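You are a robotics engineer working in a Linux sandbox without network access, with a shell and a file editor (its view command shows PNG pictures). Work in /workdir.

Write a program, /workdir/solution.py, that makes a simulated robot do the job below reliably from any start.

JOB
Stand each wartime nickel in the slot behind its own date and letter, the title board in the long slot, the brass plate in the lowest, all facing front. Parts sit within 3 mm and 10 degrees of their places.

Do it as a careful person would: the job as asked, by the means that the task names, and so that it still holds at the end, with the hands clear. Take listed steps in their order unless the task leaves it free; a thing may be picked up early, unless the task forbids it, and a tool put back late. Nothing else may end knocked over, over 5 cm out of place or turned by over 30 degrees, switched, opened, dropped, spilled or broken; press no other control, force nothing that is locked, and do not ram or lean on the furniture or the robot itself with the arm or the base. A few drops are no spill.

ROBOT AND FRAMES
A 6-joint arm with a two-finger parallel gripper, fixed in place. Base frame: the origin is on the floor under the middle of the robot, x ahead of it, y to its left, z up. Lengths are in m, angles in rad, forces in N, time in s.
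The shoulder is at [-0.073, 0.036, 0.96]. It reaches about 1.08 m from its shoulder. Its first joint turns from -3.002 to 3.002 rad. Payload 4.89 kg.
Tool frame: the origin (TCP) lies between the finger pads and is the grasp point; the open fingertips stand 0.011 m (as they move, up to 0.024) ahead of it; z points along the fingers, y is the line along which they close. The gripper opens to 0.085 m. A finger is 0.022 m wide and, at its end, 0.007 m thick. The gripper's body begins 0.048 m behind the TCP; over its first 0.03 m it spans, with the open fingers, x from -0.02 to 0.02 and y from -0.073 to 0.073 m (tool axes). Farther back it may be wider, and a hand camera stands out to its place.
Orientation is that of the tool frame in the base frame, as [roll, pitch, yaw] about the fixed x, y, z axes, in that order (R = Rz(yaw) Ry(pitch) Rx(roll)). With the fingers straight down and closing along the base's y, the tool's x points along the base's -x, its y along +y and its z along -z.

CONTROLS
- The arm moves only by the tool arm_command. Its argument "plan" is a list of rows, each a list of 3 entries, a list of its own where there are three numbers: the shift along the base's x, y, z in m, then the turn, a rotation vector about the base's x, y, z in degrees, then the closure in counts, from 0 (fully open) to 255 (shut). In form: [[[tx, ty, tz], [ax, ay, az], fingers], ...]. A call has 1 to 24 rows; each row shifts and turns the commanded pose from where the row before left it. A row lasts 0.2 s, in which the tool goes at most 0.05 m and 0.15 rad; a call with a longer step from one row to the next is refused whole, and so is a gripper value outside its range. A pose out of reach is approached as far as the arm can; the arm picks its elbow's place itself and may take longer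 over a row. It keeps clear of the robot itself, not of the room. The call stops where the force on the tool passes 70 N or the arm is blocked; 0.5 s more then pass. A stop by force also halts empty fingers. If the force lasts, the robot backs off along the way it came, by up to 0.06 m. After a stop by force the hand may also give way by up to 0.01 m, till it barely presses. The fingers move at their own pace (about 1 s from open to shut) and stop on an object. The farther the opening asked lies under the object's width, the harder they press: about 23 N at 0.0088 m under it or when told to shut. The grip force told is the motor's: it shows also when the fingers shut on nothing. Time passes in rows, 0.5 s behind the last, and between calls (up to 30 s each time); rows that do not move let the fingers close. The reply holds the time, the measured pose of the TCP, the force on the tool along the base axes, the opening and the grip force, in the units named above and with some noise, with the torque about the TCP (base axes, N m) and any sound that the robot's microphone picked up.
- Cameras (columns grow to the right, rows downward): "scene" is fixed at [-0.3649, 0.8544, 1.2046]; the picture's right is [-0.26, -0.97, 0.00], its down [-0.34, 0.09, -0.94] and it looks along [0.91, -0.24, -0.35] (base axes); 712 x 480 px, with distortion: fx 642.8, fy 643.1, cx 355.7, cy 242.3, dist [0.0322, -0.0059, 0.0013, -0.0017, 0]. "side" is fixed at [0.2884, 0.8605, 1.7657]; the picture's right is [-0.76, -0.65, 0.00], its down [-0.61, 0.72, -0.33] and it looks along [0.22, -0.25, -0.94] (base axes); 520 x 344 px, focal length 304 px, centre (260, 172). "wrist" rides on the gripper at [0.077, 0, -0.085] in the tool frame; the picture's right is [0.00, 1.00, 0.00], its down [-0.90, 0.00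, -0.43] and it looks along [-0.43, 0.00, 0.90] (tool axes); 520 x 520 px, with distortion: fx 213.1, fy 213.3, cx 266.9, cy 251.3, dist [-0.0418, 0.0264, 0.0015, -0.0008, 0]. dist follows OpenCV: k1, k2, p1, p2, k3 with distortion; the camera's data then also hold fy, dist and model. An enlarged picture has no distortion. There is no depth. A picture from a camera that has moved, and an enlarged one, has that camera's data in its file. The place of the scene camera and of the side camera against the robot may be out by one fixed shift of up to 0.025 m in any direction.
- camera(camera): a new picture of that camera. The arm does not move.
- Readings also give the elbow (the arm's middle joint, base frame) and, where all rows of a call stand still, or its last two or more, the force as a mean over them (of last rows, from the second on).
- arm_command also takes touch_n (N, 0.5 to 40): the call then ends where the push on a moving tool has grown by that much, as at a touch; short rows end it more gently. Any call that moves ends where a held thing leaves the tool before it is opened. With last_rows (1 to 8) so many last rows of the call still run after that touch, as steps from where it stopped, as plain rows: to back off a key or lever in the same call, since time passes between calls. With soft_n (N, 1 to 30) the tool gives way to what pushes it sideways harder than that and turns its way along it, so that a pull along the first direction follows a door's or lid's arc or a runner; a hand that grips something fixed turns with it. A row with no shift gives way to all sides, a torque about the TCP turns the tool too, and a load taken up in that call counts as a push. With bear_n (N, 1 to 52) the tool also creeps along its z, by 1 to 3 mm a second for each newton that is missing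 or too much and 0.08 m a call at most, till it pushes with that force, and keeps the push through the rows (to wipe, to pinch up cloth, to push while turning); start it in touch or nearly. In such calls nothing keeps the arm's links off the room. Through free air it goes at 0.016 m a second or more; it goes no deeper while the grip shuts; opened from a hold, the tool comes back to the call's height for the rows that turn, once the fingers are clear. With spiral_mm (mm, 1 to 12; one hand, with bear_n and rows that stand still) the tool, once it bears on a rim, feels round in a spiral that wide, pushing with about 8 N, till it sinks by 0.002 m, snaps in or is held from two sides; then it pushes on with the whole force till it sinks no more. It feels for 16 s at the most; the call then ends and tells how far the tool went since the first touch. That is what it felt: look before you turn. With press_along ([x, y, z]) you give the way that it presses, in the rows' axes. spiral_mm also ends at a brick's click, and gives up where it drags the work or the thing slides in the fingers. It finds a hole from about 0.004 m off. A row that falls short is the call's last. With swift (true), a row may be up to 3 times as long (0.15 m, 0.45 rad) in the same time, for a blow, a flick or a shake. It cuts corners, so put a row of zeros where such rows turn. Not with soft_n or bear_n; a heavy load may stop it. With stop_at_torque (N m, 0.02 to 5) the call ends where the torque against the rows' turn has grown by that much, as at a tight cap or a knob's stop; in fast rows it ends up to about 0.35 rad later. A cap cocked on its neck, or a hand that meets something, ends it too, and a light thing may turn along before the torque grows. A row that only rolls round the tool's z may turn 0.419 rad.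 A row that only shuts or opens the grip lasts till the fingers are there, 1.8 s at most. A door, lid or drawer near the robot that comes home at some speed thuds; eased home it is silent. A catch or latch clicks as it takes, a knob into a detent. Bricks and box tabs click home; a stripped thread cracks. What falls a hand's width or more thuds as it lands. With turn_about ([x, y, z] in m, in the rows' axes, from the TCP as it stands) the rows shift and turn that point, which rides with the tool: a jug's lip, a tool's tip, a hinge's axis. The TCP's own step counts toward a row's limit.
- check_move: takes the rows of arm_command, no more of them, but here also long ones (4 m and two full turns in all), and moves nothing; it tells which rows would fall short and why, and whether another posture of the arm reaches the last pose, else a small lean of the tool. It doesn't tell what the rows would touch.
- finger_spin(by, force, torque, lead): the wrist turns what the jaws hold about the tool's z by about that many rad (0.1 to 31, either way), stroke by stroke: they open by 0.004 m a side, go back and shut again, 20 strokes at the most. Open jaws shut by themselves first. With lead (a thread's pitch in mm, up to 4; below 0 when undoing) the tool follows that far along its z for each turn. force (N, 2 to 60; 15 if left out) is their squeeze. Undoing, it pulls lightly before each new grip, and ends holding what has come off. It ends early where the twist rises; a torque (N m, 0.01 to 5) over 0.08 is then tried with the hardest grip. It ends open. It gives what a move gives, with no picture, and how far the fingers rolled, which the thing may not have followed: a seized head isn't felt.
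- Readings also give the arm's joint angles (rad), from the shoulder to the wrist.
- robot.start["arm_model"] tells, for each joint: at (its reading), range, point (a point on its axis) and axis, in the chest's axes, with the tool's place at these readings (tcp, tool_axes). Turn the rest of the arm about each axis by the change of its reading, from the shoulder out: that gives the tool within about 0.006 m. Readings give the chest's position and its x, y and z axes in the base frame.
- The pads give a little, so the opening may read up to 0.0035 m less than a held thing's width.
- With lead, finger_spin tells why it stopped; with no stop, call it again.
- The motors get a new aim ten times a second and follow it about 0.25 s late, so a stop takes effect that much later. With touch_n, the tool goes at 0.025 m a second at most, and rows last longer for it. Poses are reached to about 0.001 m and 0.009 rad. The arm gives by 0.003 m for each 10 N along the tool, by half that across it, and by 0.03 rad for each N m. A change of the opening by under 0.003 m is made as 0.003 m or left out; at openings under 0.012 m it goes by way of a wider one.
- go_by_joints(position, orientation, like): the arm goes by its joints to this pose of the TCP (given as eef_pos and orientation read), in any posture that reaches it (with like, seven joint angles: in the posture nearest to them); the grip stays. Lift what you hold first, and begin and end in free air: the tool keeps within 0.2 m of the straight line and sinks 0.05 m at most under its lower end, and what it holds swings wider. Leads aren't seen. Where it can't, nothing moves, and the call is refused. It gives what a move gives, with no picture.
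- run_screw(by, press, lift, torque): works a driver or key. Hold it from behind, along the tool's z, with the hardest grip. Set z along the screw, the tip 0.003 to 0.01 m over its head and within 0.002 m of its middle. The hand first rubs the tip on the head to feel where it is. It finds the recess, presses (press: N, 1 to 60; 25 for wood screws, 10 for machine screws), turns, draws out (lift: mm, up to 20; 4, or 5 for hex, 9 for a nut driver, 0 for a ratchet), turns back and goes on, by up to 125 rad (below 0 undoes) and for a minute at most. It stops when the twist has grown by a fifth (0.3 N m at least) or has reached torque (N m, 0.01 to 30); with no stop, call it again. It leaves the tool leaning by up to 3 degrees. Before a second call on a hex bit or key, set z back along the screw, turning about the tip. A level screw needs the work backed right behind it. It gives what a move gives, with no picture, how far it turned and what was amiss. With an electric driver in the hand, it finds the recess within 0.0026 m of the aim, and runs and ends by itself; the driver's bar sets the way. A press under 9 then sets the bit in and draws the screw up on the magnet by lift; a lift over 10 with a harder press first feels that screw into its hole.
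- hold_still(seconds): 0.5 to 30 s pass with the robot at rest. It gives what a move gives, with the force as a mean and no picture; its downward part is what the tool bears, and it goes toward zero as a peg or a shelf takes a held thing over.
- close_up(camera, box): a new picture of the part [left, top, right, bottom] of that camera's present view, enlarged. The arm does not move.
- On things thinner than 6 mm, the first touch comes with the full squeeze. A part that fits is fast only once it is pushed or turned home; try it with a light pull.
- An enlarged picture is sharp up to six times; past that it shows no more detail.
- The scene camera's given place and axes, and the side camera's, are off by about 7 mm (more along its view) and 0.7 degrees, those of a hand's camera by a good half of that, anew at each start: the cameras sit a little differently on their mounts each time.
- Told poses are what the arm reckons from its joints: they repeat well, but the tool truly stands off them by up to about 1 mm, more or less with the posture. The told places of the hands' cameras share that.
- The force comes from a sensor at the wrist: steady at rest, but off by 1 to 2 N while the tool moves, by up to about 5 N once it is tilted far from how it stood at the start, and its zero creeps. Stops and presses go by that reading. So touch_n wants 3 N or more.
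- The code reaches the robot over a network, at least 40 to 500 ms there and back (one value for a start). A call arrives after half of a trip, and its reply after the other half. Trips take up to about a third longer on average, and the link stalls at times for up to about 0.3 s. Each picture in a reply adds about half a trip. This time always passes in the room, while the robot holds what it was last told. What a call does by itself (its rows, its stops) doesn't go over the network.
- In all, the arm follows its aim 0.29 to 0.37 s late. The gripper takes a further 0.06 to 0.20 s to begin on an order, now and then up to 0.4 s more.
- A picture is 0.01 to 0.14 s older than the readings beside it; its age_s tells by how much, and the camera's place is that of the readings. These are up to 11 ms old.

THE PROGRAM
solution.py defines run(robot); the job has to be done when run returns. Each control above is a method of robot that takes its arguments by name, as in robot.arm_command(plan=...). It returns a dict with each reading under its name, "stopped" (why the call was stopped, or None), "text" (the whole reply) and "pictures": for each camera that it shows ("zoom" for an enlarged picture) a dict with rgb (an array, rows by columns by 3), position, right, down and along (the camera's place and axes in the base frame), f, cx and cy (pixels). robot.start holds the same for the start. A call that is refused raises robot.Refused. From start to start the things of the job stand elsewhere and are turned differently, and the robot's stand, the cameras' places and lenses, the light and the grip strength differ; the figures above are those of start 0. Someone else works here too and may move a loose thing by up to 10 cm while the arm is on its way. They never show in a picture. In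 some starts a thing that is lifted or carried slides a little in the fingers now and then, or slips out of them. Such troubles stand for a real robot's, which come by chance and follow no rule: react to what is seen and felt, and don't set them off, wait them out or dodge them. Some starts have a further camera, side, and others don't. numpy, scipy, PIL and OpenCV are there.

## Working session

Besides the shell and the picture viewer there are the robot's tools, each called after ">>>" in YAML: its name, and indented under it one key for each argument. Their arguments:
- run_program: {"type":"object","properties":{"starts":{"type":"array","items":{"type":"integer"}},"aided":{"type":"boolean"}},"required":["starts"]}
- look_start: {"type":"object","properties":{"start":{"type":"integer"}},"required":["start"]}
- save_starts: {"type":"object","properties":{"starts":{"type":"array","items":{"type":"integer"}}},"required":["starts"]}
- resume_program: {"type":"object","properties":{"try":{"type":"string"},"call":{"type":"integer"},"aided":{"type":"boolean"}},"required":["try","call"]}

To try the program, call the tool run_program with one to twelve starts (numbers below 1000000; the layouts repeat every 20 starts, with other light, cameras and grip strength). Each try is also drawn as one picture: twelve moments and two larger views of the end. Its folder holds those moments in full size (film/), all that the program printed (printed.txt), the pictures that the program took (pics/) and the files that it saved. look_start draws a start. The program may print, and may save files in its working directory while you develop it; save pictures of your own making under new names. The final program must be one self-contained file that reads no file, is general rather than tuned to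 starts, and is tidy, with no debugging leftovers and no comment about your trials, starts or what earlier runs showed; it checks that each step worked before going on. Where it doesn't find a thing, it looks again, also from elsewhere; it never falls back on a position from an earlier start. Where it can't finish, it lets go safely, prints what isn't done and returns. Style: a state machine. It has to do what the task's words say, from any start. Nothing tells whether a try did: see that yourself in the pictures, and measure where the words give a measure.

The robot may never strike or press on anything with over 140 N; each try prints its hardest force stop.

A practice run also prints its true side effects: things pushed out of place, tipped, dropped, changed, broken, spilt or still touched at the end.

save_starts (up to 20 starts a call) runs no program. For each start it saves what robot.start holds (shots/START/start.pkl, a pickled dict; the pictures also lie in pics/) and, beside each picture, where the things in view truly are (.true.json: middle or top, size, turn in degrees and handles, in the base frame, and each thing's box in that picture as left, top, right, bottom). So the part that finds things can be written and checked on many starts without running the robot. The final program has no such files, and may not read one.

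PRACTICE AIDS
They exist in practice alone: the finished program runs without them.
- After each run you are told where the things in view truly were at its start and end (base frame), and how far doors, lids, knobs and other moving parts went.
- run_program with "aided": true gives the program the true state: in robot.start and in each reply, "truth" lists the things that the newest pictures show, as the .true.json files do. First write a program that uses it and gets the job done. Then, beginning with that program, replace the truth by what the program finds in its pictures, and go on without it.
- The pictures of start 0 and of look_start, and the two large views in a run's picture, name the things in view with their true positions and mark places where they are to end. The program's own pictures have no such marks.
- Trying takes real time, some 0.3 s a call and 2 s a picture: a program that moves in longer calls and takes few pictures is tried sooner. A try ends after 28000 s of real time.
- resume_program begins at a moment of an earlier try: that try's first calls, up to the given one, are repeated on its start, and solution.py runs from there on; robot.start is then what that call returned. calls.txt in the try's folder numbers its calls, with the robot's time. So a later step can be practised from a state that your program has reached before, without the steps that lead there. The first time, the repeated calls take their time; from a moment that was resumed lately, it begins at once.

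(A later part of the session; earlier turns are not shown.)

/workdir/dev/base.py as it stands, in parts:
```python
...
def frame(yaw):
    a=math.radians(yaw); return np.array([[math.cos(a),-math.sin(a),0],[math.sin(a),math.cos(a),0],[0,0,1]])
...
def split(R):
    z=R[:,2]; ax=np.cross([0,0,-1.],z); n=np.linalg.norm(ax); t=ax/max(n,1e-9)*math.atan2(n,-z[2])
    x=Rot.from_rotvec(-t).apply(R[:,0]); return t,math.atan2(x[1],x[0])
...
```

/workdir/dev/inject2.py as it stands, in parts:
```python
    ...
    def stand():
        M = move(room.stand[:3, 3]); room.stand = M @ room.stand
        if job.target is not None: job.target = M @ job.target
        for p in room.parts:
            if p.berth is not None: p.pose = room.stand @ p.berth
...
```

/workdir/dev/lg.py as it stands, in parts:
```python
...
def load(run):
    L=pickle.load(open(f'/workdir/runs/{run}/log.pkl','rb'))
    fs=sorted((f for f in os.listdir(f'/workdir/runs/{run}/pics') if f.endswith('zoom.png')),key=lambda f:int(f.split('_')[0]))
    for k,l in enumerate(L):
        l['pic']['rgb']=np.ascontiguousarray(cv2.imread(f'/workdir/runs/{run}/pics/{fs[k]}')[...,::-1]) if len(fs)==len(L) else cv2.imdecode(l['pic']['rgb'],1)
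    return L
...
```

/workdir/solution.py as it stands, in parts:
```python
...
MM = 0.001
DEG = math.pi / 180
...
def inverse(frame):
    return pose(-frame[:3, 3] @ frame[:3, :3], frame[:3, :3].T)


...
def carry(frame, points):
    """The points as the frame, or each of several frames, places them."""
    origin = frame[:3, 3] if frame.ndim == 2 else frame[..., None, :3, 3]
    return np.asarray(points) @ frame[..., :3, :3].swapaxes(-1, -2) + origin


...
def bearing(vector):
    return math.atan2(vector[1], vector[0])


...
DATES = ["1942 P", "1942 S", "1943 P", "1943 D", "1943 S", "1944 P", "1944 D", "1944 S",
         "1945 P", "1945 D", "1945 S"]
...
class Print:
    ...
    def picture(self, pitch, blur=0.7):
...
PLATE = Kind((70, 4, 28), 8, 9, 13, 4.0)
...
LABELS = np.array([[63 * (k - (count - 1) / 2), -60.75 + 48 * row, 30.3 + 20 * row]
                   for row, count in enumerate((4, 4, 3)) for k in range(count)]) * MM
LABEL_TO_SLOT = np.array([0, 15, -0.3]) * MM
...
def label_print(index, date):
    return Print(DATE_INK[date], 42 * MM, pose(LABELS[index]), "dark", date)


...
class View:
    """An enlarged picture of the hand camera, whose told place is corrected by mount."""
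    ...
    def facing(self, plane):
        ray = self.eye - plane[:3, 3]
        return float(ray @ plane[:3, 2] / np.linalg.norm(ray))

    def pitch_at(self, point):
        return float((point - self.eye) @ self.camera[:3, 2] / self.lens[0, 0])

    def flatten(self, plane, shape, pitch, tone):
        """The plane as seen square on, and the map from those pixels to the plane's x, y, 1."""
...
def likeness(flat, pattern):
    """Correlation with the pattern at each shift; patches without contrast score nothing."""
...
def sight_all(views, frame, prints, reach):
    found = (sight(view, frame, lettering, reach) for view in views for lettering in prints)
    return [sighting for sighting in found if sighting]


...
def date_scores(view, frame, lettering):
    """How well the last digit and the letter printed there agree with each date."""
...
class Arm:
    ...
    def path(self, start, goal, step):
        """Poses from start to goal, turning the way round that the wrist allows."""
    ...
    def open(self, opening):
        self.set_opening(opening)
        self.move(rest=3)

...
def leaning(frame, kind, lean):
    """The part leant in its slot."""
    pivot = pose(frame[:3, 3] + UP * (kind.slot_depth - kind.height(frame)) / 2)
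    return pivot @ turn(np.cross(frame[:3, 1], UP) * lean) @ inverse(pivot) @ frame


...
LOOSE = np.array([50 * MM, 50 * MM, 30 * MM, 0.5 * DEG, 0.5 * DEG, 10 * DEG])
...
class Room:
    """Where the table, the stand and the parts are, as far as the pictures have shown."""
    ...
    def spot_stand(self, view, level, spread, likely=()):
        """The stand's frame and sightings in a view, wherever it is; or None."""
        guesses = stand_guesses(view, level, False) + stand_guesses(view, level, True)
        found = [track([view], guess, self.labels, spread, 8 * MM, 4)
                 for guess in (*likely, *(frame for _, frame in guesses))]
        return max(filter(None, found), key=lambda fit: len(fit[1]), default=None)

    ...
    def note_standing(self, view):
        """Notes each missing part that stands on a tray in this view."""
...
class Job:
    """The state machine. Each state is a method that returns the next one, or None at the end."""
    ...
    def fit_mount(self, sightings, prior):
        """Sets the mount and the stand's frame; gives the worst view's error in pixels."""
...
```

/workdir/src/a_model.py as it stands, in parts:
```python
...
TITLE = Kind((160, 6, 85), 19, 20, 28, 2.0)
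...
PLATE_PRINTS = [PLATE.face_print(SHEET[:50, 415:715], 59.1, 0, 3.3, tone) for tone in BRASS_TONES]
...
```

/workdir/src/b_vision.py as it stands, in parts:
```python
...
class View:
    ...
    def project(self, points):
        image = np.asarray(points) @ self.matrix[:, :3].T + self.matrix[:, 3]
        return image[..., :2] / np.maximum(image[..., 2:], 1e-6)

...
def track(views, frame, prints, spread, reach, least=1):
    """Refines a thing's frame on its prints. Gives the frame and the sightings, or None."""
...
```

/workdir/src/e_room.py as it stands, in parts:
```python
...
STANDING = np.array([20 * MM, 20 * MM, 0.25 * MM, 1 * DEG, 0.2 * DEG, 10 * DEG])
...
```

```bash
cd /workdir && cat > dev/off.py <<'E'
import sys,glob,json,os; sys.path[:0]=['/workdir']
import importlib.util
spec=importlib.util.spec_from_file_location('S',os.environ.get('SOL','/workdir/solution.py')); S=importlib.util.module_from_spec(spec); spec.loader.exec_module(S)
globals().update({k:v for k,v in vars(S).items() if not k.startswith('__')})
np.set_printoptions(precision=2,suppress=True,linewidth=160)
def pics(run):
    out={}
    for f in sorted(glob.glob('/workdir/runs/%s/pics/*_zoom.json'%run)):
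        p={k:(np.array(v) if isinstance(v,list) else v) for k,v in json.load(open(f)).items()}
        p['file']=f[:-4]+'png'; out[int(os.path.basename(f).split('_')[0])]=p
    return out
def view(p,mount):
    return View(dict(p,rgb=cv2.imread(p['file'])[...,::-1]),mount)
class J: fit_mount=Job.fit_mount
class E: pass
def calibrated(run):
    P=pics(run); j=J(); j.eye=E(); j.eye.mount=np.zeros(6); j.room=room=Room(0.76); ns=sorted(P)
    k=0
    while room.stand is None:
        v=view(P[ns[k]],j.eye.mount); k+=1
        for rise in (0,0.035,-0.035):
            f=room.spot_stand(v,room.table+rise,LOOSE)
            if f: room.stand=f[0]; break
    groups=[]
    for n in ns[k:k+6]:
        v=view(P[n],j.eye.mount); f=room.spot_stand(v,room.stand[2,3],LOOSE,[room.stand])
        if f: groups.append(f[1]); j.fit_mount(sum(groups,[]),f[0])
    views=[g[0].view for g in groups]
    scores=sum(np.array([date_scores(v,room.stand,l) for l in room.labels]) for v in views)
    dates=[DATES[i] for i in linear_sum_assignment(-scores)[1]]
    room.labels=[label_print(i,d) for i,d in enumerate(dates)]
    for l,d in zip(LABELS,dates): room.named[d].mouth=l+LABEL_TO_SLOT
    j.fit_mount(sight_all(views,room.stand,room.labels,2*MM),room.stand); room.table=room.stand[2,3]
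    k+=6
    while any(p.pose is None for p in room.parts) and k<16:
        room.note_standing(view(P[ns[k]],j.eye.mount)); k+=1
    return P,j.eye.mount,room,ns[k-1]
def raw(view,frame,lettering,reach):
    plane=frame@lettering.place; facing=view.facing(plane); native=view.pitch_at(plane[:3,3]); pitch=max(0.3*MM,0.8*native)
    pattern=lettering.picture(pitch,max(0.7,0.6*native/math.sqrt(max(facing,0.05))/pitch)); margin=int(reach/pitch)+3
    flat,grid=view.flatten(plane,np.array(pattern.shape)+2*margin,pitch,lettering.tone)
    _,score,_,shift=cv2.minMaxLoc(likeness(flat,pattern))
    try: ecc,warp=cv2.findTransformECC(pattern,flat,np.array([[1,0,shift[0]],[0,1,shift[1]]],np.float32),cv2.MOTION_AFFINE,(3,30,1e-4),None,3)
    except cv2.error: ecc,warp=0,np.eye(3)[:2]
    return facing,score,ecc,(np.array(shift)-margin)*pitch/MM,np.abs(warp[:,:2]-np.eye(2)).max(),flat
E
cat > dev/o1.py <<'E'
from off import *
import pickle
for run,ns in (('057_start610',(396,398,425,427,429,431,444,595,597,599,601)),('057_start606',(440,442,446)),('058_start612',(390,392,396))):
    P,m,room,last=calibrated(run); pl=room.named['brass plate']
    pickle.dump((m,pl.rest,room.table),open('/tmp/%s.pkl'%run,'wb'))
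    print(run,'survey until',last,'rest',pl.rest[:3,3]*1000,bearing(pl.rest[:,0])/DEG,'r',np.hypot(*(pl.rest[:2,3]-[0.06,0])))
    for n in ns:
        v=view(P[n],m); print(' ',n,'eye in plate',carry(inverse(pl.rest),v.eye)*1000)
        for lean in (0,-8*DEG,8*DEG):
            print('     lean %3.0f'%(lean/DEG),' | '.join('%s facing %.2f ncc %.2f ecc %.2f shift %s warp %.2f'%((l.tone,)+raw(v,leaning(pl.rest,PLATE,lean),l,6*MM)[:5]) for l in pl.prints))
E
cd dev && time python3 o1.py
```

```text
057_start610 survey until 29 rest [310.24 849.6  783.78] -41.24559753203254 r 0.8856890836643011
  396 eye in plate [   3.13 -112.79  254.22]
     lean   0 etched facing 0.40 ncc 0.09 ecc 0.22 shift [3.6 3. ] warp 0.23 | dull facing 0.40 ncc 0.06 ecc 0.24 shift [3.3 3.3] warp 0.09
     lean  -8 etched facing 0.53 ncc 0.09 ecc 0.22 shift [3.6 5.1] warp 0.25 | dull facing 0.53 ncc 0.07 ecc 0.23 shift [3.3 6.6] warp 0.13
     lean   8 etched facing 0.27 ncc 0.11 ecc 0.30 shift [ 0. -6.] warp 0.30 | dull facing 0.27 ncc 0.08 ecc 0.18 shift [-4.5  0.6] warp 0.28
  398 eye in plate [ 60.97 -96.45 266.38]
     lean   0 etched facing 0.33 ncc 0.12 ecc 0.16 shift [-6.6  5.7] warp 0.33 | dull facing 0.33 ncc 0.11 ecc 0.19 shift [6.9 0.3] warp 0.05
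     lean  -8 etched facing 0.46 ncc 0.11 ecc 0.22 shift [-6.9  6.9] warp 0.11 | dull facing 0.46 ncc 0.10 ecc 0.18 shift [6.9 4.5] warp 0.06
     lean   8 etched facing 0.19 ncc 0.14 ecc 0.22 shift [-6.3  3.6] warp 0.35 | dull facing 0.19 ncc 0.11 ecc 0.20 shift [-6.3  2.1] warp 0.25
  425 eye in plate [  60.48 -130.45  212.95]
     lean   0 etched facing 0.51 ncc 0.23 ecc 0.48 shift [1.65 6.61] warp 1.28 | dull facing 0.51 ncc 0.20 ecc 0.51 shift [-5.51  7.16] warp 0.44
     lean  -8 etched facing 0.62 ncc 0.18 ecc 0.46 shift [1.11 7.2 ] warp 1.19 | dull facing 0.62 ncc 0.14 ecc 0.42 shift [-5.54  7.2 ] warp 0.46
     lean   8 etched facing 0.38 ncc 0.24 ecc 0.50 shift [1.65 4.94] warp 1.35 | dull facing 0.38 ncc 0.24 ecc 0.52 shift [-5.49  6.03] warp 0.49
  427 eye in plate [-88.81 -71.13 241.46]
     lean   0 etched facing 0.26 ncc 0.22 ecc 0.33 shift [3.63 5.71] warp 0.70 | dull facing 0.26 ncc 0.14 ecc 0.32 shift [2.59 3.63] warp 0.92
     lean  -8 etched facing 0.39 ncc 0.18 ecc 0.00 shift [4.17 7.29] warp 0.00 | dull facing 0.39 ncc 0.12 ecc 0.00 shift [4.17 7.29] warp 0.00
     lean   8 etched facing 0.13 ncc 0.26 ecc 0.41 shift [ 0.52 -1.55] warp 0.26 | dull facing 0.13 ncc 0.19 ecc 0.00 shift [ 0.52 -0.52] warp 0.00
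  429 eye in plate [-21.1   48.64 236.4 ]
     lean   0 etched facing -0.21 ncc 0.47 ecc 0.58 shift [7.31 1.83] warp 1.03 | dull facing -0.21 ncc 0.37 ecc 0.59 shift [7.31 2.74] warp 0.40
     lean  -8 etched facing -0.07 ncc 0.38 ecc 0.94 shift [6.83 1.82] warp 12.11 | dull facing -0.07 ncc 0.33 ecc 0.48 shift [-7.28 -5.46] warp 0.90
     lean   8 etched facing -0.35 ncc 0.43 ecc 0.48 shift [ 6.42 -5.05] warp 0.17 | dull facing -0.35 ncc 0.28 ecc 0.52 shift [7.34 7.34] warp 0.45
  431 eye in plate [125.57  14.66 254.52]
     lean   0 etched facing -0.06 ncc 0.37 ecc 0.45 shift [7.12 7.12] warp 1.24 | dull facing -0.06 ncc 0.30 ecc 0.00 shift [7.12 7.12] warp 0.00
     lean  -8 etched facing 0.07 ncc 0.34 ecc 0.53 shift [7.11 7.11] warp 2.07 | dull facing 0.07 ncc 0.31 ecc 0.00 shift [7.11 7.11] warp 0.00
     lean   8 etched facing -0.19 ncc 0.26 ecc 0.00 shift [-7.14  7.14] warp 0.00 | dull facing -0.19 ncc 0.25 ecc 0.00 shift [-7.14  7.14] warp 0.00
  444 eye in plate [  35.75 -253.12  262.49]
     lean   0 etched facing 0.69 ncc 0.15 ecc 0.92 shift [-1.17  7.02] warp 0.11 | dull facing 0.69 ncc 0.16 ecc 0.46 shift [-1.17  7.02] warp 0.92
     lean  -8 etched facing 0.79 ncc 0.10 ecc 0.21 shift [7.02 5.46] warp 0.28 | dull facing 0.79 ncc 0.10 ecc 0.26 shift [ 7.02 -0.78] warp 0.52
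     lean   8 etched facing 0.58 ncc 0.28 ecc 0.93 shift [-0.78  7.03] warp 0.07 | dull facing 0.58 ncc 0.31 ecc 0.89 shift [-0.78  7.03] warp 0.13
  595 eye in plate [  63.64 -122.72  265.48]
     lean   0 etched facing 0.41 ncc 0.14 ecc 0.33 shift [2.02 6.05] warp 0.32 | dull facing 0.41 ncc 0.09 ecc 0.27 shift [-6.45  5.24] warp 0.48
     lean  -8 etched facing 0.53 ncc 0.11 ecc 0.18 shift [1.61 6.85] warp 0.54 | dull facing 0.53 ncc 0.07 ecc 0.24 shift [-6.85  6.85] warp 0.51
     lean   8 etched facing 0.28 ncc 0.15 ecc 0.25 shift [2.82 1.21] warp 0.94 | dull facing 0.28 ncc 0.10 ecc 0.29 shift [-5.65  1.21] warp 0.48
  597 eye in plate [-69.77 -81.22 253.08]
     lean   0 etched facing 0.29 ncc 0.18 ecc 0.40 shift [ 3.48 -6.53] warp 0.27 | dull facing 0.29 ncc 0.13 ecc 0.42 shift [1.74 1.31] warp 0.40
     lean  -8 etched facing 0.42 ncc 0.19 ecc 0.41 shift [ 5.22 -1.3 ] warp 0.49 | dull facing 0.42 ncc 0.11 ecc 0.42 shift [3.04 5.65] warp 0.56
     lean   8 etched facing 0.15 ncc 0.21 ecc 0.37 shift [-6.99  4.81] warp 1.01 | dull facing 0.15 ncc 0.19 ecc 0.48 shift [-6.99  6.99] warp 0.54
  599 eye in plate [-29.56  50.24 234.1 ]
     lean   0 etched facing -0.22 ncc 0.43 ecc 0.59 shift [7.29 2.74] warp 0.42 | dull facing -0.22 ncc 0.33 ecc 0.61 shift [7.29 1.82] warp 0.43
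     lean  -8 etched facing -0.07 ncc 0.37 ecc 0.57 shift [ 4.09 -7.27] warp 0.76 | dull facing -0.07 ncc 0.32 ecc 0.00 shift [ 4.09 -7.27] warp 0.00
     lean   8 etched facing -0.36 ncc 0.42 ecc 0.41 shift [ 6.41 -4.58] warp 0.33 | dull facing -0.36 ncc 0.24 ecc 0.00 shift [7.33 7.33] warp 0.00
  601 eye in plate [111.36  13.34 254.68]
     lean   0 etched facing -0.06 ncc 0.37 ecc 0.96 shift [6.98 6.98] warp 1.31 | dull facing -0.06 ncc 0.31 ecc 0.99 shift [6.98 6.98] warp 1.77
     lean  -8 etched facing 0.08 ncc 0.34 ecc 0.95 shift [6.97 6.54] warp 3.32 | dull facing 0.08 ncc 0.30 ecc 0.44 shift [6.97 6.97] warp 1.79
     lean   8 etched facing -0.19 ncc 0.25 ecc 0.43 shift [-2.63 -2.19] warp 0.90 | dull facing -0.19 ncc 0.25 ecc 0.00 shift [7. 7.] warp 0.00
057_start606 survey until 24 rest [371.85 881.77 783.71] -47.727045903349286 r 0.935295864415718
  440 eye in plate [  -1.3  -114.21  229.19]
     lean   0 etched facing 0.44 ncc 0.16 ecc 0.97 shift [0.9 6.9] warp 0.05 | dull facing 0.44 ncc 0.19 ecc 0.96 shift [0.9 6.9] warp 0.09
     lean  -8 etched facing 0.57 ncc 0.12 ecc 0.31 shift [-5.7  6.9] warp 1.15 | dull facing 0.57 ncc 0.13 ecc 0.00 shift [-5.7  6.9] warp 0.00
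     lean   8 etched facing 0.31 ncc 0.49 ecc 0.97 shift [0.9 6.9] warp 0.47 | dull facing 0.31 ncc 0.54 ecc 0.96 shift [0.9 6.9] warp 0.50
  442 eye in plate [ 56.59 -98.85 228.49]
     lean   0 etched facing 0.38 ncc 0.11 ecc 0.18 shift [6.9 3.9] warp 0.36 | dull facing 0.38 ncc 0.12 ecc 0.20 shift [ 6.9 -4.8] warp 0.22
     lean  -8 etched facing 0.51 ncc 0.09 ecc 0.13 shift [ 4.5 -1.2] warp 0.21 | dull facing 0.51 ncc 0.12 ecc 0.19 shift [ 6.9 -0.3] warp 0.27
     lean   8 etched facing 0.25 ncc 0.22 ecc 0.94 shift [-0.9  6.9] warp 0.55 | dull facing 0.25 ncc 0.26 ecc 0.00 shift [-0.9  6.9] warp 0.00
  446 eye in plate [  -0.41 -121.56  196.2 ]
     lean   0 etched facing 0.53 ncc 0.53 ecc 0.97 shift [0.9 6.9] warp 0.03 | dull facing 0.53 ncc 0.58 ecc 0.96 shift [0.9 6.9] warp 0.06
     lean  -8 etched facing 0.65 ncc 0.21 ecc 0.97 shift [1.2 6.9] warp 0.14 | dull facing 0.65 ncc 0.24 ecc 0.96 shift [1.2 6.9] warp 0.13
     lean   8 etched facing 0.40 ncc 0.65 ecc 0.97 shift [0.9 5.1] warp 0.34 | dull facing 0.40 ncc 0.68 ecc 0.96 shift [0.9 5.1] warp 0.37
058_start612 survey until 26 rest [340.14 900.72 781.23] -42.5318710210779 r 0.9432774937245627
  390 eye in plate [   1.08 -112.83  226.02]
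     lean   0 etched facing 0.45 ncc 0.16 ecc 0.96 shift [-0.6  6.9] warp 0.07 | dull facing 0.45 ncc 0.18 ecc 0.00 shift [-0.6  6.9] warp 0.00
     lean  -8 etched facing 0.57 ncc 0.13 ecc 0.31 shift [ 0.9 -4.8] warp 0.76 | dull facing 0.57 ncc 0.11 ecc 0.19 shift [ 6.9 -1.2] warp 0.24
     lean   8 etched facing 0.31 ncc 0.45 ecc 0.96 shift [-0.9  6.9] warp 0.48 | dull facing 0.31 ncc 0.49 ecc 0.95 shift [-0.6  6.9] warp 0.52
  392 eye in plate [ 57.87 -96.81 221.89]
     lean   0 etched facing 0.39 ncc 0.15 ecc 0.96 shift [-3.   6.9] warp 0.07 | dull facing 0.39 ncc 0.18 ecc 0.00 shift [-3.   6.9] warp 0.00
     lean  -8 etched facing 0.51 ncc 0.09 ecc 0.18 shift [-2.7 -6.9] warp 0.45 | dull facing 0.51 ncc 0.16 ecc 0.21 shift [ 5.7 -0.9] warp 0.18
     lean   8 etched facing 0.25 ncc 0.44 ecc 0.96 shift [-2.7  6.9] warp 0.57 | dull facing 0.25 ncc 0.49 ecc 0.94 shift [-2.7  6.9] warp 0.62
  396 eye in plate [   2.32 -116.12  192.76]
     lean   0 etched facing 0.52 ncc 0.40 ecc 0.97 shift [-0.9  6.9] warp 0.05 | dull facing 0.52 ncc 0.45 ecc 0.94 shift [-0.9  6.9] warp 0.07
     lean  -8 etched facing 0.64 ncc 0.17 ecc 0.96 shift [-0.6  6.9] warp 0.13 | dull facing 0.64 ncc 0.20 ecc 0.94 shift [-0.6  6.9] warp 0.11
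     lean   8 etched facing 0.38 ncc 0.57 ecc 0.97 shift [-0.9  5.4] warp 0.37 | dull facing 0.38 ncc 0.60 ecc 0.95 shift [-0.9  5.4] warp 0.40
real	0m48.203s
user	0m47.516s
sys	0m0.677s
```

```bash
cd /workdir/dev && cat > o2.py <<'E'
from off import *
import pickle
for run,ns in (('057_start610',(396,398,425,427,444,595)),('057_start606',(440,442,446)),('058_start612',(390,392,396))):
    P=pics(run); m,rest,table=pickle.load(open('/tmp/%s.pkl'%run,'rb'))
    print(run)
    for n in ns:
        v=view(P[n],m)
        for reach in (6,12,20,30,45):
            f=track([v],rest,PLATE_PRINTS,STANDING,reach*MM)
            print(' ',n,reach,' | '.join('%s facing %.2f ncc %.2f ecc %.2f shift %s warp %.2f'%((l.tone,)+raw(v,rest,l,reach*MM)[:5]) for l in PLATE_PRINTS), f and ((inverse(rest)@f[0])[:3,3]*1000,[round(s.score,2) for s in f[1]]))
E
python3 o2.py
```

```text
057_start610
  396 6 etched facing 0.40 ncc 0.09 ecc 0.22 shift [3.6 3. ] warp 0.23 | dull facing 0.40 ncc 0.06 ecc 0.24 shift [3.3 3.3] warp 0.09 None
  396 12 etched facing 0.40 ncc 0.11 ecc 0.00 shift [-12.9   0.6] warp 0.00 | dull facing 0.40 ncc 0.18 ecc 0.23 shift [9.3 7.2] warp 0.09 None
  396 20 etched facing 0.40 ncc 0.22 ecc 0.32 shift [20.4 20.4] warp 0.04 | dull facing 0.40 ncc 0.21 ecc 0.74 shift [ 0.3 20.7] warp 2.61 None
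  396 30 etched facing 0.40 ncc 0.25 ecc 0.85 shift [ 0.3 22.5] warp 0.26 | dull facing 0.40 ncc 0.26 ecc 0.84 shift [ 0.3 22.2] warp 0.20 None
  396 45 etched facing 0.40 ncc 0.25 ecc 0.85 shift [ 0.3 22.5] warp 0.26 | dull facing 0.40 ncc 0.26 ecc 0.84 shift [ 0.3 22.2] warp 0.20 None
  398 6 etched facing 0.33 ncc 0.12 ecc 0.16 shift [-6.6  5.7] warp 0.33 | dull facing 0.33 ncc 0.11 ecc 0.19 shift [6.9 0.3] warp 0.05 None
  398 12 etched facing 0.33 ncc 0.15 ecc 0.00 shift [ 9.6 12.9] warp 0.00 | dull facing 0.33 ncc 0.15 ecc 0.21 shift [ 9.  12.9] warp 0.35 None
  398 20 etched facing 0.33 ncc 0.26 ecc 0.27 shift [18.9 18. ] warp 0.24 | dull facing 0.33 ncc 0.23 ecc 0.34 shift [18.9 17.1] warp 0.19 None
  398 30 etched facing 0.33 ncc 0.29 ecc 0.00 shift [18.6 25.2] warp 0.00 | dull facing 0.33 ncc 0.31 ecc 0.28 shift [18.6 25.5] warp 0.35 None
  398 45 etched facing 0.33 ncc 0.29 ecc 0.00 shift [18.6 25.2] warp 0.00 | dull facing 0.33 ncc 0.31 ecc 0.32 shift [18.6 25.5] warp 0.60 None
  425 6 etched facing 0.51 ncc 0.23 ecc 0.48 shift [1.65 6.61] warp 1.28 | dull facing 0.51 ncc 0.20 ecc 0.51 shift [-5.51  7.16] warp 0.44 None
  425 12 etched facing 0.51 ncc 0.24 ecc 0.30 shift [11.57  2.76] warp 0.19 | dull facing 0.51 ncc 0.21 ecc 0.48 shift [-6.06  7.72] warp 0.44 None
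  425 20 etched facing 0.51 ncc 0.30 ecc 0.81 shift [-3.31 15.98] warp 0.09 | dull facing 0.51 ncc 0.26 ecc 0.80 shift [-3.31 15.98] warp 0.16 None
  425 30 etched facing 0.51 ncc 0.30 ecc 0.81 shift [-3.31 15.98] warp 0.09 | dull facing 0.51 ncc 0.26 ecc 0.80 shift [-3.31 15.98] warp 0.16 None
  425 45 etched facing 0.51 ncc 0.30 ecc 0.81 shift [-3.31 15.98] warp 0.09 | dull facing 0.51 ncc 0.26 ecc 0.80 shift [-3.31 15.98] warp 0.16 None
  427 6 etched facing 0.26 ncc 0.22 ecc 0.33 shift [3.63 5.71] warp 0.70 | dull facing 0.26 ncc 0.14 ecc 0.32 shift [2.59 3.63] warp 0.92 None
  427 12 etched facing 0.26 ncc 0.22 ecc 0.00 shift [3.63 5.71] warp 0.00 | dull facing 0.26 ncc 0.16 ecc 0.00 shift [-8.82 13.49] warp 0.00 None
  427 20 etched facing 0.26 ncc 0.23 ecc 0.15 shift [-7.78 21.28] warp 1.39 | dull facing 0.26 ncc 0.17 ecc 0.00 shift [-8.82 14.53] warp 0.00 None
  427 30 etched facing 0.26 ncc 0.24 ecc 0.00 shift [-7.26 23.87] warp 0.00 | dull facing 0.26 ncc 0.18 ecc 0.00 shift [ 0.52 28.54] warp 0.00 None
  427 45 etched facing 0.26 ncc 0.24 ecc 0.31 shift [-7.26 23.87] warp 3.80 | dull facing 0.26 ncc 0.21 ecc 0.22 shift [-33.73   1.04] warp 0.71 None
  444 6 etched facing 0.69 ncc 0.15 ecc 0.92 shift [-1.17  7.02] warp 0.11 | dull facing 0.69 ncc 0.16 ecc 0.46 shift [-1.17  7.02] warp 0.92 None
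  444 12 etched facing 0.69 ncc 0.63 ecc 0.92 shift [-0.78 10.54] warp 0.12 | dull facing 0.69 ncc 0.61 ecc 0.87 shift [-0.78 10.54] warp 0.06 (array([ 0.2 , -9.29, -0.18]), [0.93, 0.87])
  444 20 etched facing 0.69 ncc 0.63 ecc 0.92 shift [-0.78 10.54] warp 0.12 | dull facing 0.69 ncc 0.61 ecc 0.87 shift [-0.78 10.54] warp 0.06 (array([ 0.2 , -9.29, -0.18]), [0.93, 0.87])
  444 30 etched facing 0.69 ncc 0.63 ecc 0.92 shift [-0.78 10.54] warp 0.12 | dull facing 0.69 ncc 0.61 ecc 0.87 shift [-0.78 10.54] warp 0.06 (array([ 0.2 , -9.29, -0.18]), [0.93, 0.87])
  444 45 etched facing 0.69 ncc 0.63 ecc 0.92 shift [-0.78 10.54] warp 0.12 | dull facing 0.69 ncc 0.61 ecc 0.87 shift [-0.78 10.54] warp 0.06 (array([ 0.2 , -9.29, -0.18]), [0.93, 0.87])
  595 6 etched facing 0.41 ncc 0.14 ecc 0.33 shift [2.02 6.05] warp 0.32 | dull facing 0.41 ncc 0.09 ecc 0.27 shift [-6.45  5.24] warp 0.48 None
  595 12 etched facing 0.41 ncc 0.24 ecc 0.29 shift [10.48  8.06] warp 0.25 | dull facing 0.41 ncc 0.17 ecc 0.00 shift [11.69 12.9 ] warp 0.00 None
  595 20 etched facing 0.41 ncc 0.30 ecc 0.73 shift [-4.03 20.96] warp 0.12 | dull facing 0.41 ncc 0.27 ecc 0.75 shift [-4.03 20.96] warp 0.18 None
  595 30 etched facing 0.41 ncc 0.30 ecc 0.72 shift [-4.03 20.96] warp 0.11 | dull facing 0.41 ncc 0.27 ecc 0.74 shift [-4.03 20.96] warp 0.18 None
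  595 45 etched facing 0.41 ncc 0.30 ecc 0.72 shift [-4.03 20.96] warp 0.11 | dull facing 0.41 ncc 0.27 ecc 0.74 shift [-4.03 20.96] warp 0.18 None
057_start606
  440 6 etched facing 0.44 ncc 0.16 ecc 0.97 shift [0.9 6.9] warp 0.05 | dull facing 0.44 ncc 0.19 ecc 0.96 shift [0.9 6.9] warp 0.09 None
  440 12 etched facing 0.44 ncc 0.49 ecc 0.97 shift [0.9 9.6] warp 0.04 | dull facing 0.44 ncc 0.53 ecc 0.96 shift [0.9 9.6] warp 0.08 (array([ 0.63, -4.43, -0.52]), [0.98, 0.96])
  440 20 etched facing 0.44 ncc 0.49 ecc 0.97 shift [0.9 9.6] warp 0.04 | dull facing 0.44 ncc 0.53 ecc 0.96 shift [0.9 9.6] warp 0.08 (array([ 0.63, -4.43, -0.52]), [0.98, 0.96])
  440 30 etched facing 0.44 ncc 0.49 ecc 0.97 shift [0.9 9.6] warp 0.04 | dull facing 0.44 ncc 0.53 ecc 0.96 shift [0.9 9.6] warp 0.08 (array([ 0.63, -4.43, -0.52]), [0.98, 0.96])
  440 45 etched facing 0.44 ncc 0.49 ecc 0.97 shift [0.9 9.6] warp 0.04 | dull facing 0.44 ncc 0.53 ecc 0.96 shift [0.9 9.6] warp 0.08 (array([ 0.63, -4.43, -0.52]), [0.98, 0.96])
  442 6 etched facing 0.38 ncc 0.11 ecc 0.18 shift [6.9 3.9] warp 0.36 | dull facing 0.38 ncc 0.12 ecc 0.20 shift [ 6.9 -4.8] warp 0.22 None
  442 12 etched facing 0.38 ncc 0.44 ecc 0.94 shift [-1.2 11.7] warp 0.06 | dull facing 0.38 ncc 0.47 ecc 0.93 shift [-1.2 11.7] warp 0.11 (array([ 0.99, -4.75, -0.55]), [0.95, 0.94])
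  442 20 etched facing 0.38 ncc 0.44 ecc 0.94 shift [-1.2 11.7] warp 0.06 | dull facing 0.38 ncc 0.47 ecc 0.93 shift [-1.2 11.7] warp 0.11 (array([ 0.99, -4.75, -0.55]), [0.95, 0.94])
  442 30 etched facing 0.38 ncc 0.44 ecc 0.94 shift [-1.2 11.7] warp 0.06 | dull facing 0.38 ncc 0.47 ecc 0.93 shift [-1.2 11.7] warp 0.11 (array([ 0.99, -4.75, -0.55]), [0.95, 0.94])
  442 45 etched facing 0.38 ncc 0.44 ecc 0.94 shift [-1.2 11.7] warp 0.06 | dull facing 0.38 ncc 0.47 ecc 0.93 shift [-1.2 11.7] warp 0.11 (array([ 0.99, -4.75, -0.55]), [0.95, 0.94])
  446 6 etched facing 0.53 ncc 0.53 ecc 0.97 shift [0.9 6.9] warp 0.03 | dull facing 0.53 ncc 0.58 ecc 0.96 shift [0.9 6.9] warp 0.06 (array([ 0.72, -4.03, -0.77]), [0.98, 0.97])
  446 12 etched facing 0.53 ncc 0.58 ecc 0.97 shift [0.9 7.5] warp 0.03 | dull facing 0.53 ncc 0.61 ecc 0.96 shift [0.9 7.5] warp 0.06 (array([ 0.72, -4.03, -0.77]), [0.98, 0.97])
  446 20 etched facing 0.53 ncc 0.58 ecc 0.97 shift [0.9 7.5] warp 0.03 | dull facing 0.53 ncc 0.61 ecc 0.96 shift [0.9 7.5] warp 0.06 (array([ 0.72, -4.03, -0.77]), [0.98, 0.97])
  446 30 etched facing 0.53 ncc 0.58 ecc 0.97 shift [0.9 7.5] warp 0.03 | dull facing 0.53 ncc 0.61 ecc 0.96 shift [0.9 7.5] warp 0.06 (array([ 0.72, -4.03, -0.77]), [0.98, 0.97])
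  446 45 etched facing 0.53 ncc 0.58 ecc 0.97 shift [0.9 7.5] warp 0.03 | dull facing 0.53 ncc 0.61 ecc 0.96 shift [0.9 7.5] warp 0.06 (array([ 0.72, -4.03, -0.77]), [0.98, 0.97])
058_start612
  390 6 etched facing 0.45 ncc 0.16 ecc 0.96 shift [-0.6  6.9] warp 0.07 | dull facing 0.45 ncc 0.18 ecc 0.00 shift [-0.6  6.9] warp 0.00 None
  390 12 etched facing 0.45 ncc 0.48 ecc 0.96 shift [-0.6  9.9] warp 0.05 | dull facing 0.45 ncc 0.51 ecc 0.94 shift [-0.6  9.9] warp 0.09 (array([-0.92, -4.7 , -0.1 ]), [0.96, 0.94])
  390 20 etched facing 0.45 ncc 0.48 ecc 0.96 shift [-0.6  9.9] warp 0.05 | dull facing 0.45 ncc 0.51 ecc 0.94 shift [-0.6  9.9] warp 0.09 (array([-0.92, -4.7 , -0.1 ]), [0.96, 0.94])
  390 30 etched facing 0.45 ncc 0.48 ecc 0.96 shift [-0.6  9.9] warp 0.05 | dull facing 0.45 ncc 0.51 ecc 0.94 shift [-0.6  9.9] warp 0.09 (array([-0.92, -4.7 , -0.1 ]), [0.96, 0.94])
  390 45 etched facing 0.45 ncc 0.48 ecc 0.96 shift [-0.6  9.9] warp 0.05 | dull facing 0.45 ncc 0.51 ecc 0.94 shift [-0.6  9.9] warp 0.09 (array([-0.92, -4.7 , -0.1 ]), [0.96, 0.94])
  392 6 etched facing 0.39 ncc 0.15 ecc 0.96 shift [-3.   6.9] warp 0.07 | dull facing 0.39 ncc 0.18 ecc 0.00 shift [-3.   6.9] warp 0.00 None
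  392 12 etched facing 0.39 ncc 0.47 ecc 0.95 shift [-3.  10.2] warp 0.06 | dull facing 0.39 ncc 0.49 ecc 0.93 shift [-3.  10.2] warp 0.10 (array([-0.94, -4.13, -0.13]), [0.96, 0.93])
  392 20 etched facing 0.39 ncc 0.47 ecc 0.95 shift [-3.  10.2] warp 0.06 | dull facing 0.39 ncc 0.49 ecc 0.93 shift [-3.  10.2] warp 0.11 (array([-0.94, -4.13, -0.13]), [0.96, 0.93])
  392 30 etched facing 0.39 ncc 0.47 ecc 0.95 shift [-3.  10.2] warp 0.06 | dull facing 0.39 ncc 0.49 ecc 0.93 shift [-3.  10.2] warp 0.11 (array([-0.94, -4.13, -0.13]), [0.96, 0.93])
  392 45 etched facing 0.39 ncc 0.47 ecc 0.95 shift [-3.  10.2] warp 0.06 | dull facing 0.39 ncc 0.49 ecc 0.93 shift [-3.  10.2] warp 0.11 (array([-0.94, -4.13, -0.13]), [0.96, 0.93])
  396 6 etched facing 0.52 ncc 0.40 ecc 0.97 shift [-0.9  6.9] warp 0.05 | dull facing 0.52 ncc 0.45 ecc 0.94 shift [-0.9  6.9] warp 0.07 (array([-0.99, -4.55, -0.06]), [0.97, 0.95])
  396 12 etched facing 0.52 ncc 0.51 ecc 0.96 shift [-0.6  8.1] warp 0.05 | dull facing 0.52 ncc 0.54 ecc 0.94 shift [-0.6  7.8] warp 0.08 (array([-0.99, -4.55, -0.06]), [0.97, 0.95])
  396 20 etched facing 0.52 ncc 0.51 ecc 0.96 shift [-0.6  8.1] warp 0.05 | dull facing 0.52 ncc 0.54 ecc 0.94 shift [-0.6  7.8] warp 0.08 (array([-0.99, -4.55, -0.06]), [0.97, 0.95])
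  396 30 etched facing 0.52 ncc 0.51 ecc 0.96 shift [-0.6  8.1] warp 0.05 | dull facing 0.52 ncc 0.54 ecc 0.94 shift [-0.6  7.8] warp 0.08 (array([-0.99, -4.55, -0.06]), [0.97, 0.95])
  396 45 etched facing 0.52 ncc 0.51 ecc 0.96 shift [-0.6  8.1] warp 0.05 | dull facing 0.52 ncc 0.54 ecc 0.94 shift [-0.6  7.8] warp 0.08 (array([-0.99, -4.55, -0.06]), [0.97, 0.95])
```

```bash
cd /workdir/dev && cat > o3.py <<'E'
from off import *
import pickle
from multiprocessing import Pool
cv2.setNumThreads(1)
def one(run):
    try:
        P,m,room,last=calibrated(run)
    except Exception as e:
        return run,None
    pickle.dump((m,{p.name:p.rest for p in room.parts},{p.name:p.shade for p in room.parts},room.table,room.stand,last),open('/tmp/cal_%s.pkl'%run,'wb'))
    return run,last
if __name__=='__main__':
    runs=[os.path.basename(r) for r in sorted(glob.glob('/workdir/runs/05[78]_start*'))]
    with Pool(2) as p: print(p.map(one,runs,1))
E
time OMP_NUM_THREADS=1 python3 o3.py
```

```text
[('057_start600', 24), ('057_start601', 26), ('057_start602', 25), ('057_start603', 27), ('057_start604', 26), ('057_start605', 29), ('057_start606', 24), ('057_start607', 24), ('057_start608', 28), ('057_start609', 31), ('057_start610', 29), ('057_start611', 30), ('058_start612', 26), ('058_start613', 30), ('058_start614', 26), ('058_start615', 26), ('058_start616', 26), ('058_start617', 28), ('058_start618', 26), ('058_start619', 25), ('058_start620', 24), ('058_start621', 26), ('058_start622', 24), ('058_start623', 26)]
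real	3m19.695s
user	6m14.073s
sys	0m2.769s
```

```bash
cd /workdir/dev && cat > o4.py <<'E'
from off import *
import pickle
from multiprocessing import Pool
cv2.setNumThreads(1)
def one(run):
    m,rests,shades_,table,stand,last=pickle.load(open('/tmp/cal_%s.pkl'%run,'rb')); P=pics(run); out=[]
    room=Room(table)
    for part in room.parts:
        rest=rests[part.name]
        for n,p in P.items():
            if n<=last: continue
            v=View(dict(p,rgb=np.zeros((2,2,3))),m); e=carry(inverse(rest),v.eye); px=v.project(rest[:3,3])
            k=1.35 if part.kind is TITLE else 1
            if abs(e[0])<0.04 and abs(e[1]+0.115*k)<0.06:
                v=view(p,m); size=v.rgb.shape[0]
                if np.abs(px/size-0.5).max()>0.12: continue
                f=None
                for reach in (6,14,28):
                    f=track([v],rest,part.prints,STANDING,reach*MM)
                    if f: break
                out.append((part.name,n,e*1000,reach,f and (inverse(rest)@f[0])[:3,3]*1000, max(raw(v,f[0] if f else rest,l,6*MM)[1] for l in part.prints)))
                break
    return run,out
if __name__=='__main__':
    runs=[os.path.basename(r) for r in sorted(glob.glob('/workdir/runs/05[78]_start*'))]
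    with Pool(2) as p:
        for run,out in p.map(one,runs,1):
            H=[o for o in out if o[0] in DATES]
            print(run[-3:],'holders',len(H),'y:',np.array([o[4][1] if o[4] is not None else 99 for o in H]).round(1),'min ncc %.2f'%min(o[5] for o in H))
            for o in out:
                if o[0] not in DATES: print('      ',o[0],o[1],'eye',o[2].round(),'reach',o[3],o[4],'ncc %.2f'%o[5])
E
time OMP_NUM_THREADS=1 python3 o4.py
```

```text
600 holders 11 y: [-0.6 -0.1 -0.3 -0.6 -2.6 -1.3 -0.5 -1.1  0.2  0.8  0.2] min ncc 0.96
       title board 523 eye [   2. -152.  252.] reach 6 [-0.01  0.57 -0.69] ncc 0.98
       brass plate 578 eye [   4. -114.  230.] reach 6 [-0.44 -0.82 -0.1 ] ncc 0.95
601 holders 11 y: [ 0.6 -0.4  0.4 -0.1 -1.   0.1 -0.3  0.3  0.4 -0.4 -0.4] min ncc 0.95
       title board 359 eye [   1. -153.  249.] reach 6 [ 0.35  1.39 -0.47] ncc 0.97
       brass plate 382 eye [   2. -115.  235.] reach 6 [ 0.28 -1.75  0.03] ncc 0.95
602 holders 11 y: [ 0.3 -1.2 -1.9 -1.  -3.7 -3.  -1.6 -1.7 -1.2 -2.1 -1.3] min ncc 0.95
       title board 356 eye [  -2. -154.  252.] reach 6 [ 1.93 -1.55 -1.04] ncc 0.97
       brass plate 380 eye [  -1. -114.  238.] reach 14 [ 2.62 -4.26 -0.09] ncc 0.93
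603 holders 11 y: [ 1.2  0.2  0.3 -0.  -0.9 -0.1 -1.  -0.4  0.8  1.   0.8] min ncc 0.94
       title board 377 eye [   0. -161.  259.] reach 6 [ 0.63  1.77 -1.63] ncc 0.97
       brass plate 402 eye [   5. -121.  273.] reach 6 [ 0.04 -2.26 -0.34] ncc 0.91
604 holders 11 y: [ 0.5  0.7 -0.7  0.3 -0.4 -2.   0.4 -2.   0.1  0.1  0. ] min ncc 0.96
       title board 350 eye [  -5. -156.  247.] reach 6 [ 0.26 -1.53 -0.48] ncc 0.98
       brass plate 372 eye [  -3. -112.  225.] reach 6 [ 1.22 -0.99  0.06] ncc 0.93
605 holders 11 y: [ 1.6 -0.5  0.3 -0.1 -2.4 -0.5  0.  -0.   0.6 -1.1 -0.1] min ncc 0.96
       title board 349 eye [   5. -156.  259.] reach 6 [-0.22 -0.6  -1.02] ncc 0.98
       brass plate 374 eye [   5. -118.  241.] reach 6 [ 2.62 -2.21 -0.13] ncc 0.94
606 holders 11 y: [ 0.2 -0.6 -1.  -1.2 -3.3 -2.2 -3.9 -2.4  0.5  1.   0.5] min ncc 0.95
       title board 381 eye [  -0. -154.  254.] reach 6 [ 0.4  -0.65 -1.86] ncc 0.98
       brass plate 440 eye [  -1. -114.  229.] reach 14 [ 0.63 -4.43 -0.52] ncc 0.95
607 holders 11 y: [ 0.4  0.5 -1.3 -0.1 -0.1 -2.5 -0.3 -2.   0.2 -0.   0.1] min ncc 0.96
       title board 350 eye [  -0. -159.  255.] reach 6 [ 0.23 -1.83 -0.56] ncc 0.98
       brass plate 376 eye [   0. -118.  239.] reach 6 [ 0.46 -1.31 -0.05] ncc 0.94
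608 holders 11 y: [-0.5  0.1 -0.3 -0.9 -0.3 -0.7 -1.1 -0.9  0.3  0.8  0.1] min ncc 0.94
       title board 348 eye [  -1. -156.  249.] reach 6 [ 0.39  0.7  -0.73] ncc 0.96
       brass plate 379 eye [  -1. -115.  235.] reach 6 [ 0.11 -1.69 -0.14] ncc 0.93
609 holders 10 y: [ 1.2  0.3  1.3  0.8  0.4  0.3  0.5 -0.2  0.7  1.2] min ncc 0.96
       title board 352 eye [  -6. -151.  249.] reach 6 [ 0.16  0.54 -0.64] ncc 0.98
       brass plate 377 eye [  -5. -112.  236.] reach 6 [ 0.46 -1.05 -0.01] ncc 0.94
610 holders 11 y: [-0.5 -0.9 -2.5 -1.5 -3.1 -4.8 -5.6 -5.5  0.5  0.8  0.4] min ncc 0.91
       title board 367 eye [  -0. -152.  246.] reach 14 [ 0.9 -5.9 -2. ] ncc 0.95
       brass plate 396 eye [   3. -113.  254.] reach 28 None ncc 0.09
611 holders 11 y: [ 0.3  0.6 -0.3  1.2 -0.2 -1.4 -2.2 -2.1  0.9  1.1  1.5] min ncc 0.92
       title board 392 eye [   0. -152.  248.] reach 6 [ 0.19 -0.36 -1.76] ncc 0.96
       brass plate 418 eye [  -3. -117.  215.] reach 6 [-0.5  -0.31 -0.79] ncc 0.93
612 holders 11 y: [-1.8 -2.1 -2.7 -3.5 -3.2 -4.9 -4.6 -5.6  0.2  0.8 -0.9] min ncc 0.94
       title board 358 eye [  -1. -154.  250.] reach 14 [ 0.85 -6.05 -0.53] ncc 0.97
       brass plate 390 eye [   1. -113.  226.] reach 14 [-0.92 -4.7  -0.1 ] ncc 0.94
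613 holders 11 y: [ 0.5  0.4 -0.2  0.3  0.9 -0.1 -0.4 -0.6  0.5  1.1  1. ] min ncc 0.94
       title board 388 eye [  -3. -159.  251.] reach 6 [ 1.73  1.08 -1.71] ncc 0.97
       brass plate 439 eye [  -3. -119.  223.] reach 6 [-0.3   0.13 -0.62] ncc 0.95
614 holders 11 y: [ 0.2 -0.9 -0.6 -1.6 -2.  -1.5 -2.5 -1.9 -0.2 -0.3 -0.4] min ncc 0.95
       title board 372 eye [  -2. -155.  255.] reach 6 [ 0.16 -1.63 -0.94] ncc 0.98
       brass plate 401 eye [  -2. -114.  228.] reach 14 [ 1.   -4.16 -0.12] ncc 0.95
615 holders 11 y: [ 0.8  1.1  0.   0.8  0.3 -0.   0.6  0.5  0.8  0.7  0.8] min ncc 0.96
       title board 394 eye [  -1. -161.  258.] reach 6 [ 1.66  1.23 -0.88] ncc 0.97
       brass plate 426 eye [   1. -120.  242.] reach 6 [ 0.56  0.34 -0.15] ncc 0.95
616 holders 11 y: [-0.1  0.6 -0.9  0.4 -0.2 -1.6  0.2 -1.  -0.2  0.4  0.5] min ncc 0.95
       title board 381 eye [   1. -155.  249.] reach 6 [ 0.48 -0.23 -0.55] ncc 0.97
       brass plate 410 eye [   1. -115.  235.] reach 6 [ 0.65 -0.72 -0.08] ncc 0.92
617 holders 11 y: [ 0.7  0.7 -0.3  0.9 -0.4 -0.6  0.9  0.8 -0.5  0.1  0.5] min ncc 0.92
       title board 353 eye [   1. -158.  250.] reach 6 [ 0.5   1.14 -0.43] ncc 0.94
       brass plate 376 eye [  -0. -117.  231.] reach 6 [ 1.01  0.25 -0.01] ncc 0.91
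618 holders 11 y: [-0.   0.3 -0.7 -1.1 -1.6 -0.9 -1.4 -1.   0.3  0.3  0.4] min ncc 0.96
       title board 357 eye [   0. -151.  243.] reach 6 [ 0.39  0.04 -0.71] ncc 0.97
       brass plate 383 eye [   0. -112.  229.] reach 6 [ 0.68 -2.47 -0.02] ncc 0.93
619 holders 11 y: [-0.4 -0.  -0.6 -1.1 -1.  -1.5 -1.5 -1.2  0.1  0.2  0. ] min ncc 0.95
       title board 351 eye [   0. -151.  248.] reach 6 [ 0.71 -0.18 -0.62] ncc 0.97
       brass plate 380 eye [   2. -111.  233.] reach 6 [ 0.21 -2.29 -0.03] ncc 0.94
620 holders 11 y: [ 0.7 -1.6  0.  -1.3 -2.8 -0.6 -1.5  0.2  0.2 -0.5 -0.8] min ncc 0.96
       title board 363 eye [  -1. -152.  250.] reach 6 [ 0.74  1.29 -0.79] ncc 0.97
       brass plate 387 eye [   1. -113.  234.] reach 6 [ 1.58 -3.19 -0.06] ncc 0.92
621 holders 11 y: [-0.  -0.5 -1.  -0.9 -1.6 -1.9 -2.1 -1.8  0.6  0.7 -0.2] min ncc 0.95
       title board 342 eye [   2. -155.  245.] reach 6 [ 0.22 -2.07 -0.51] ncc 0.97
       brass plate 370 eye [  -0. -116.  230.] reach 6 [ 0.16 -3.06 -0.07] ncc 0.95
622 holders 11 y: [ 0.8 -0.1  0.1 -0.6 -1.1 -1.3 -0.8 -1.5  0.3 -0.2 -0.2] min ncc 0.95
       title board 324 eye [   1. -157.  254.] reach 6 [ 1.06  0.09 -0.8 ] ncc 0.98
       brass plate 368 eye [   2. -117.  238.] reach 6 [ 0.5  -2.11  0.03] ncc 0.94
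623 holders 11 y: [ 0.7 -1.  -0.4 -1.7 -1.4 -2.  -2.  -2.4  0.4  0.6  0.1] min ncc 0.95
       title board 377 eye [   1. -156.  250.] reach 6 [ 0.44 -0.15 -1.65] ncc 0.98
       brass plate 412 eye [  -3. -114.  269.] reach 6 [ 0.11 -2.83 -0.53] ncc 0.90
real	0m16.597s
user	0m29.898s
sys	0m0.488s
```

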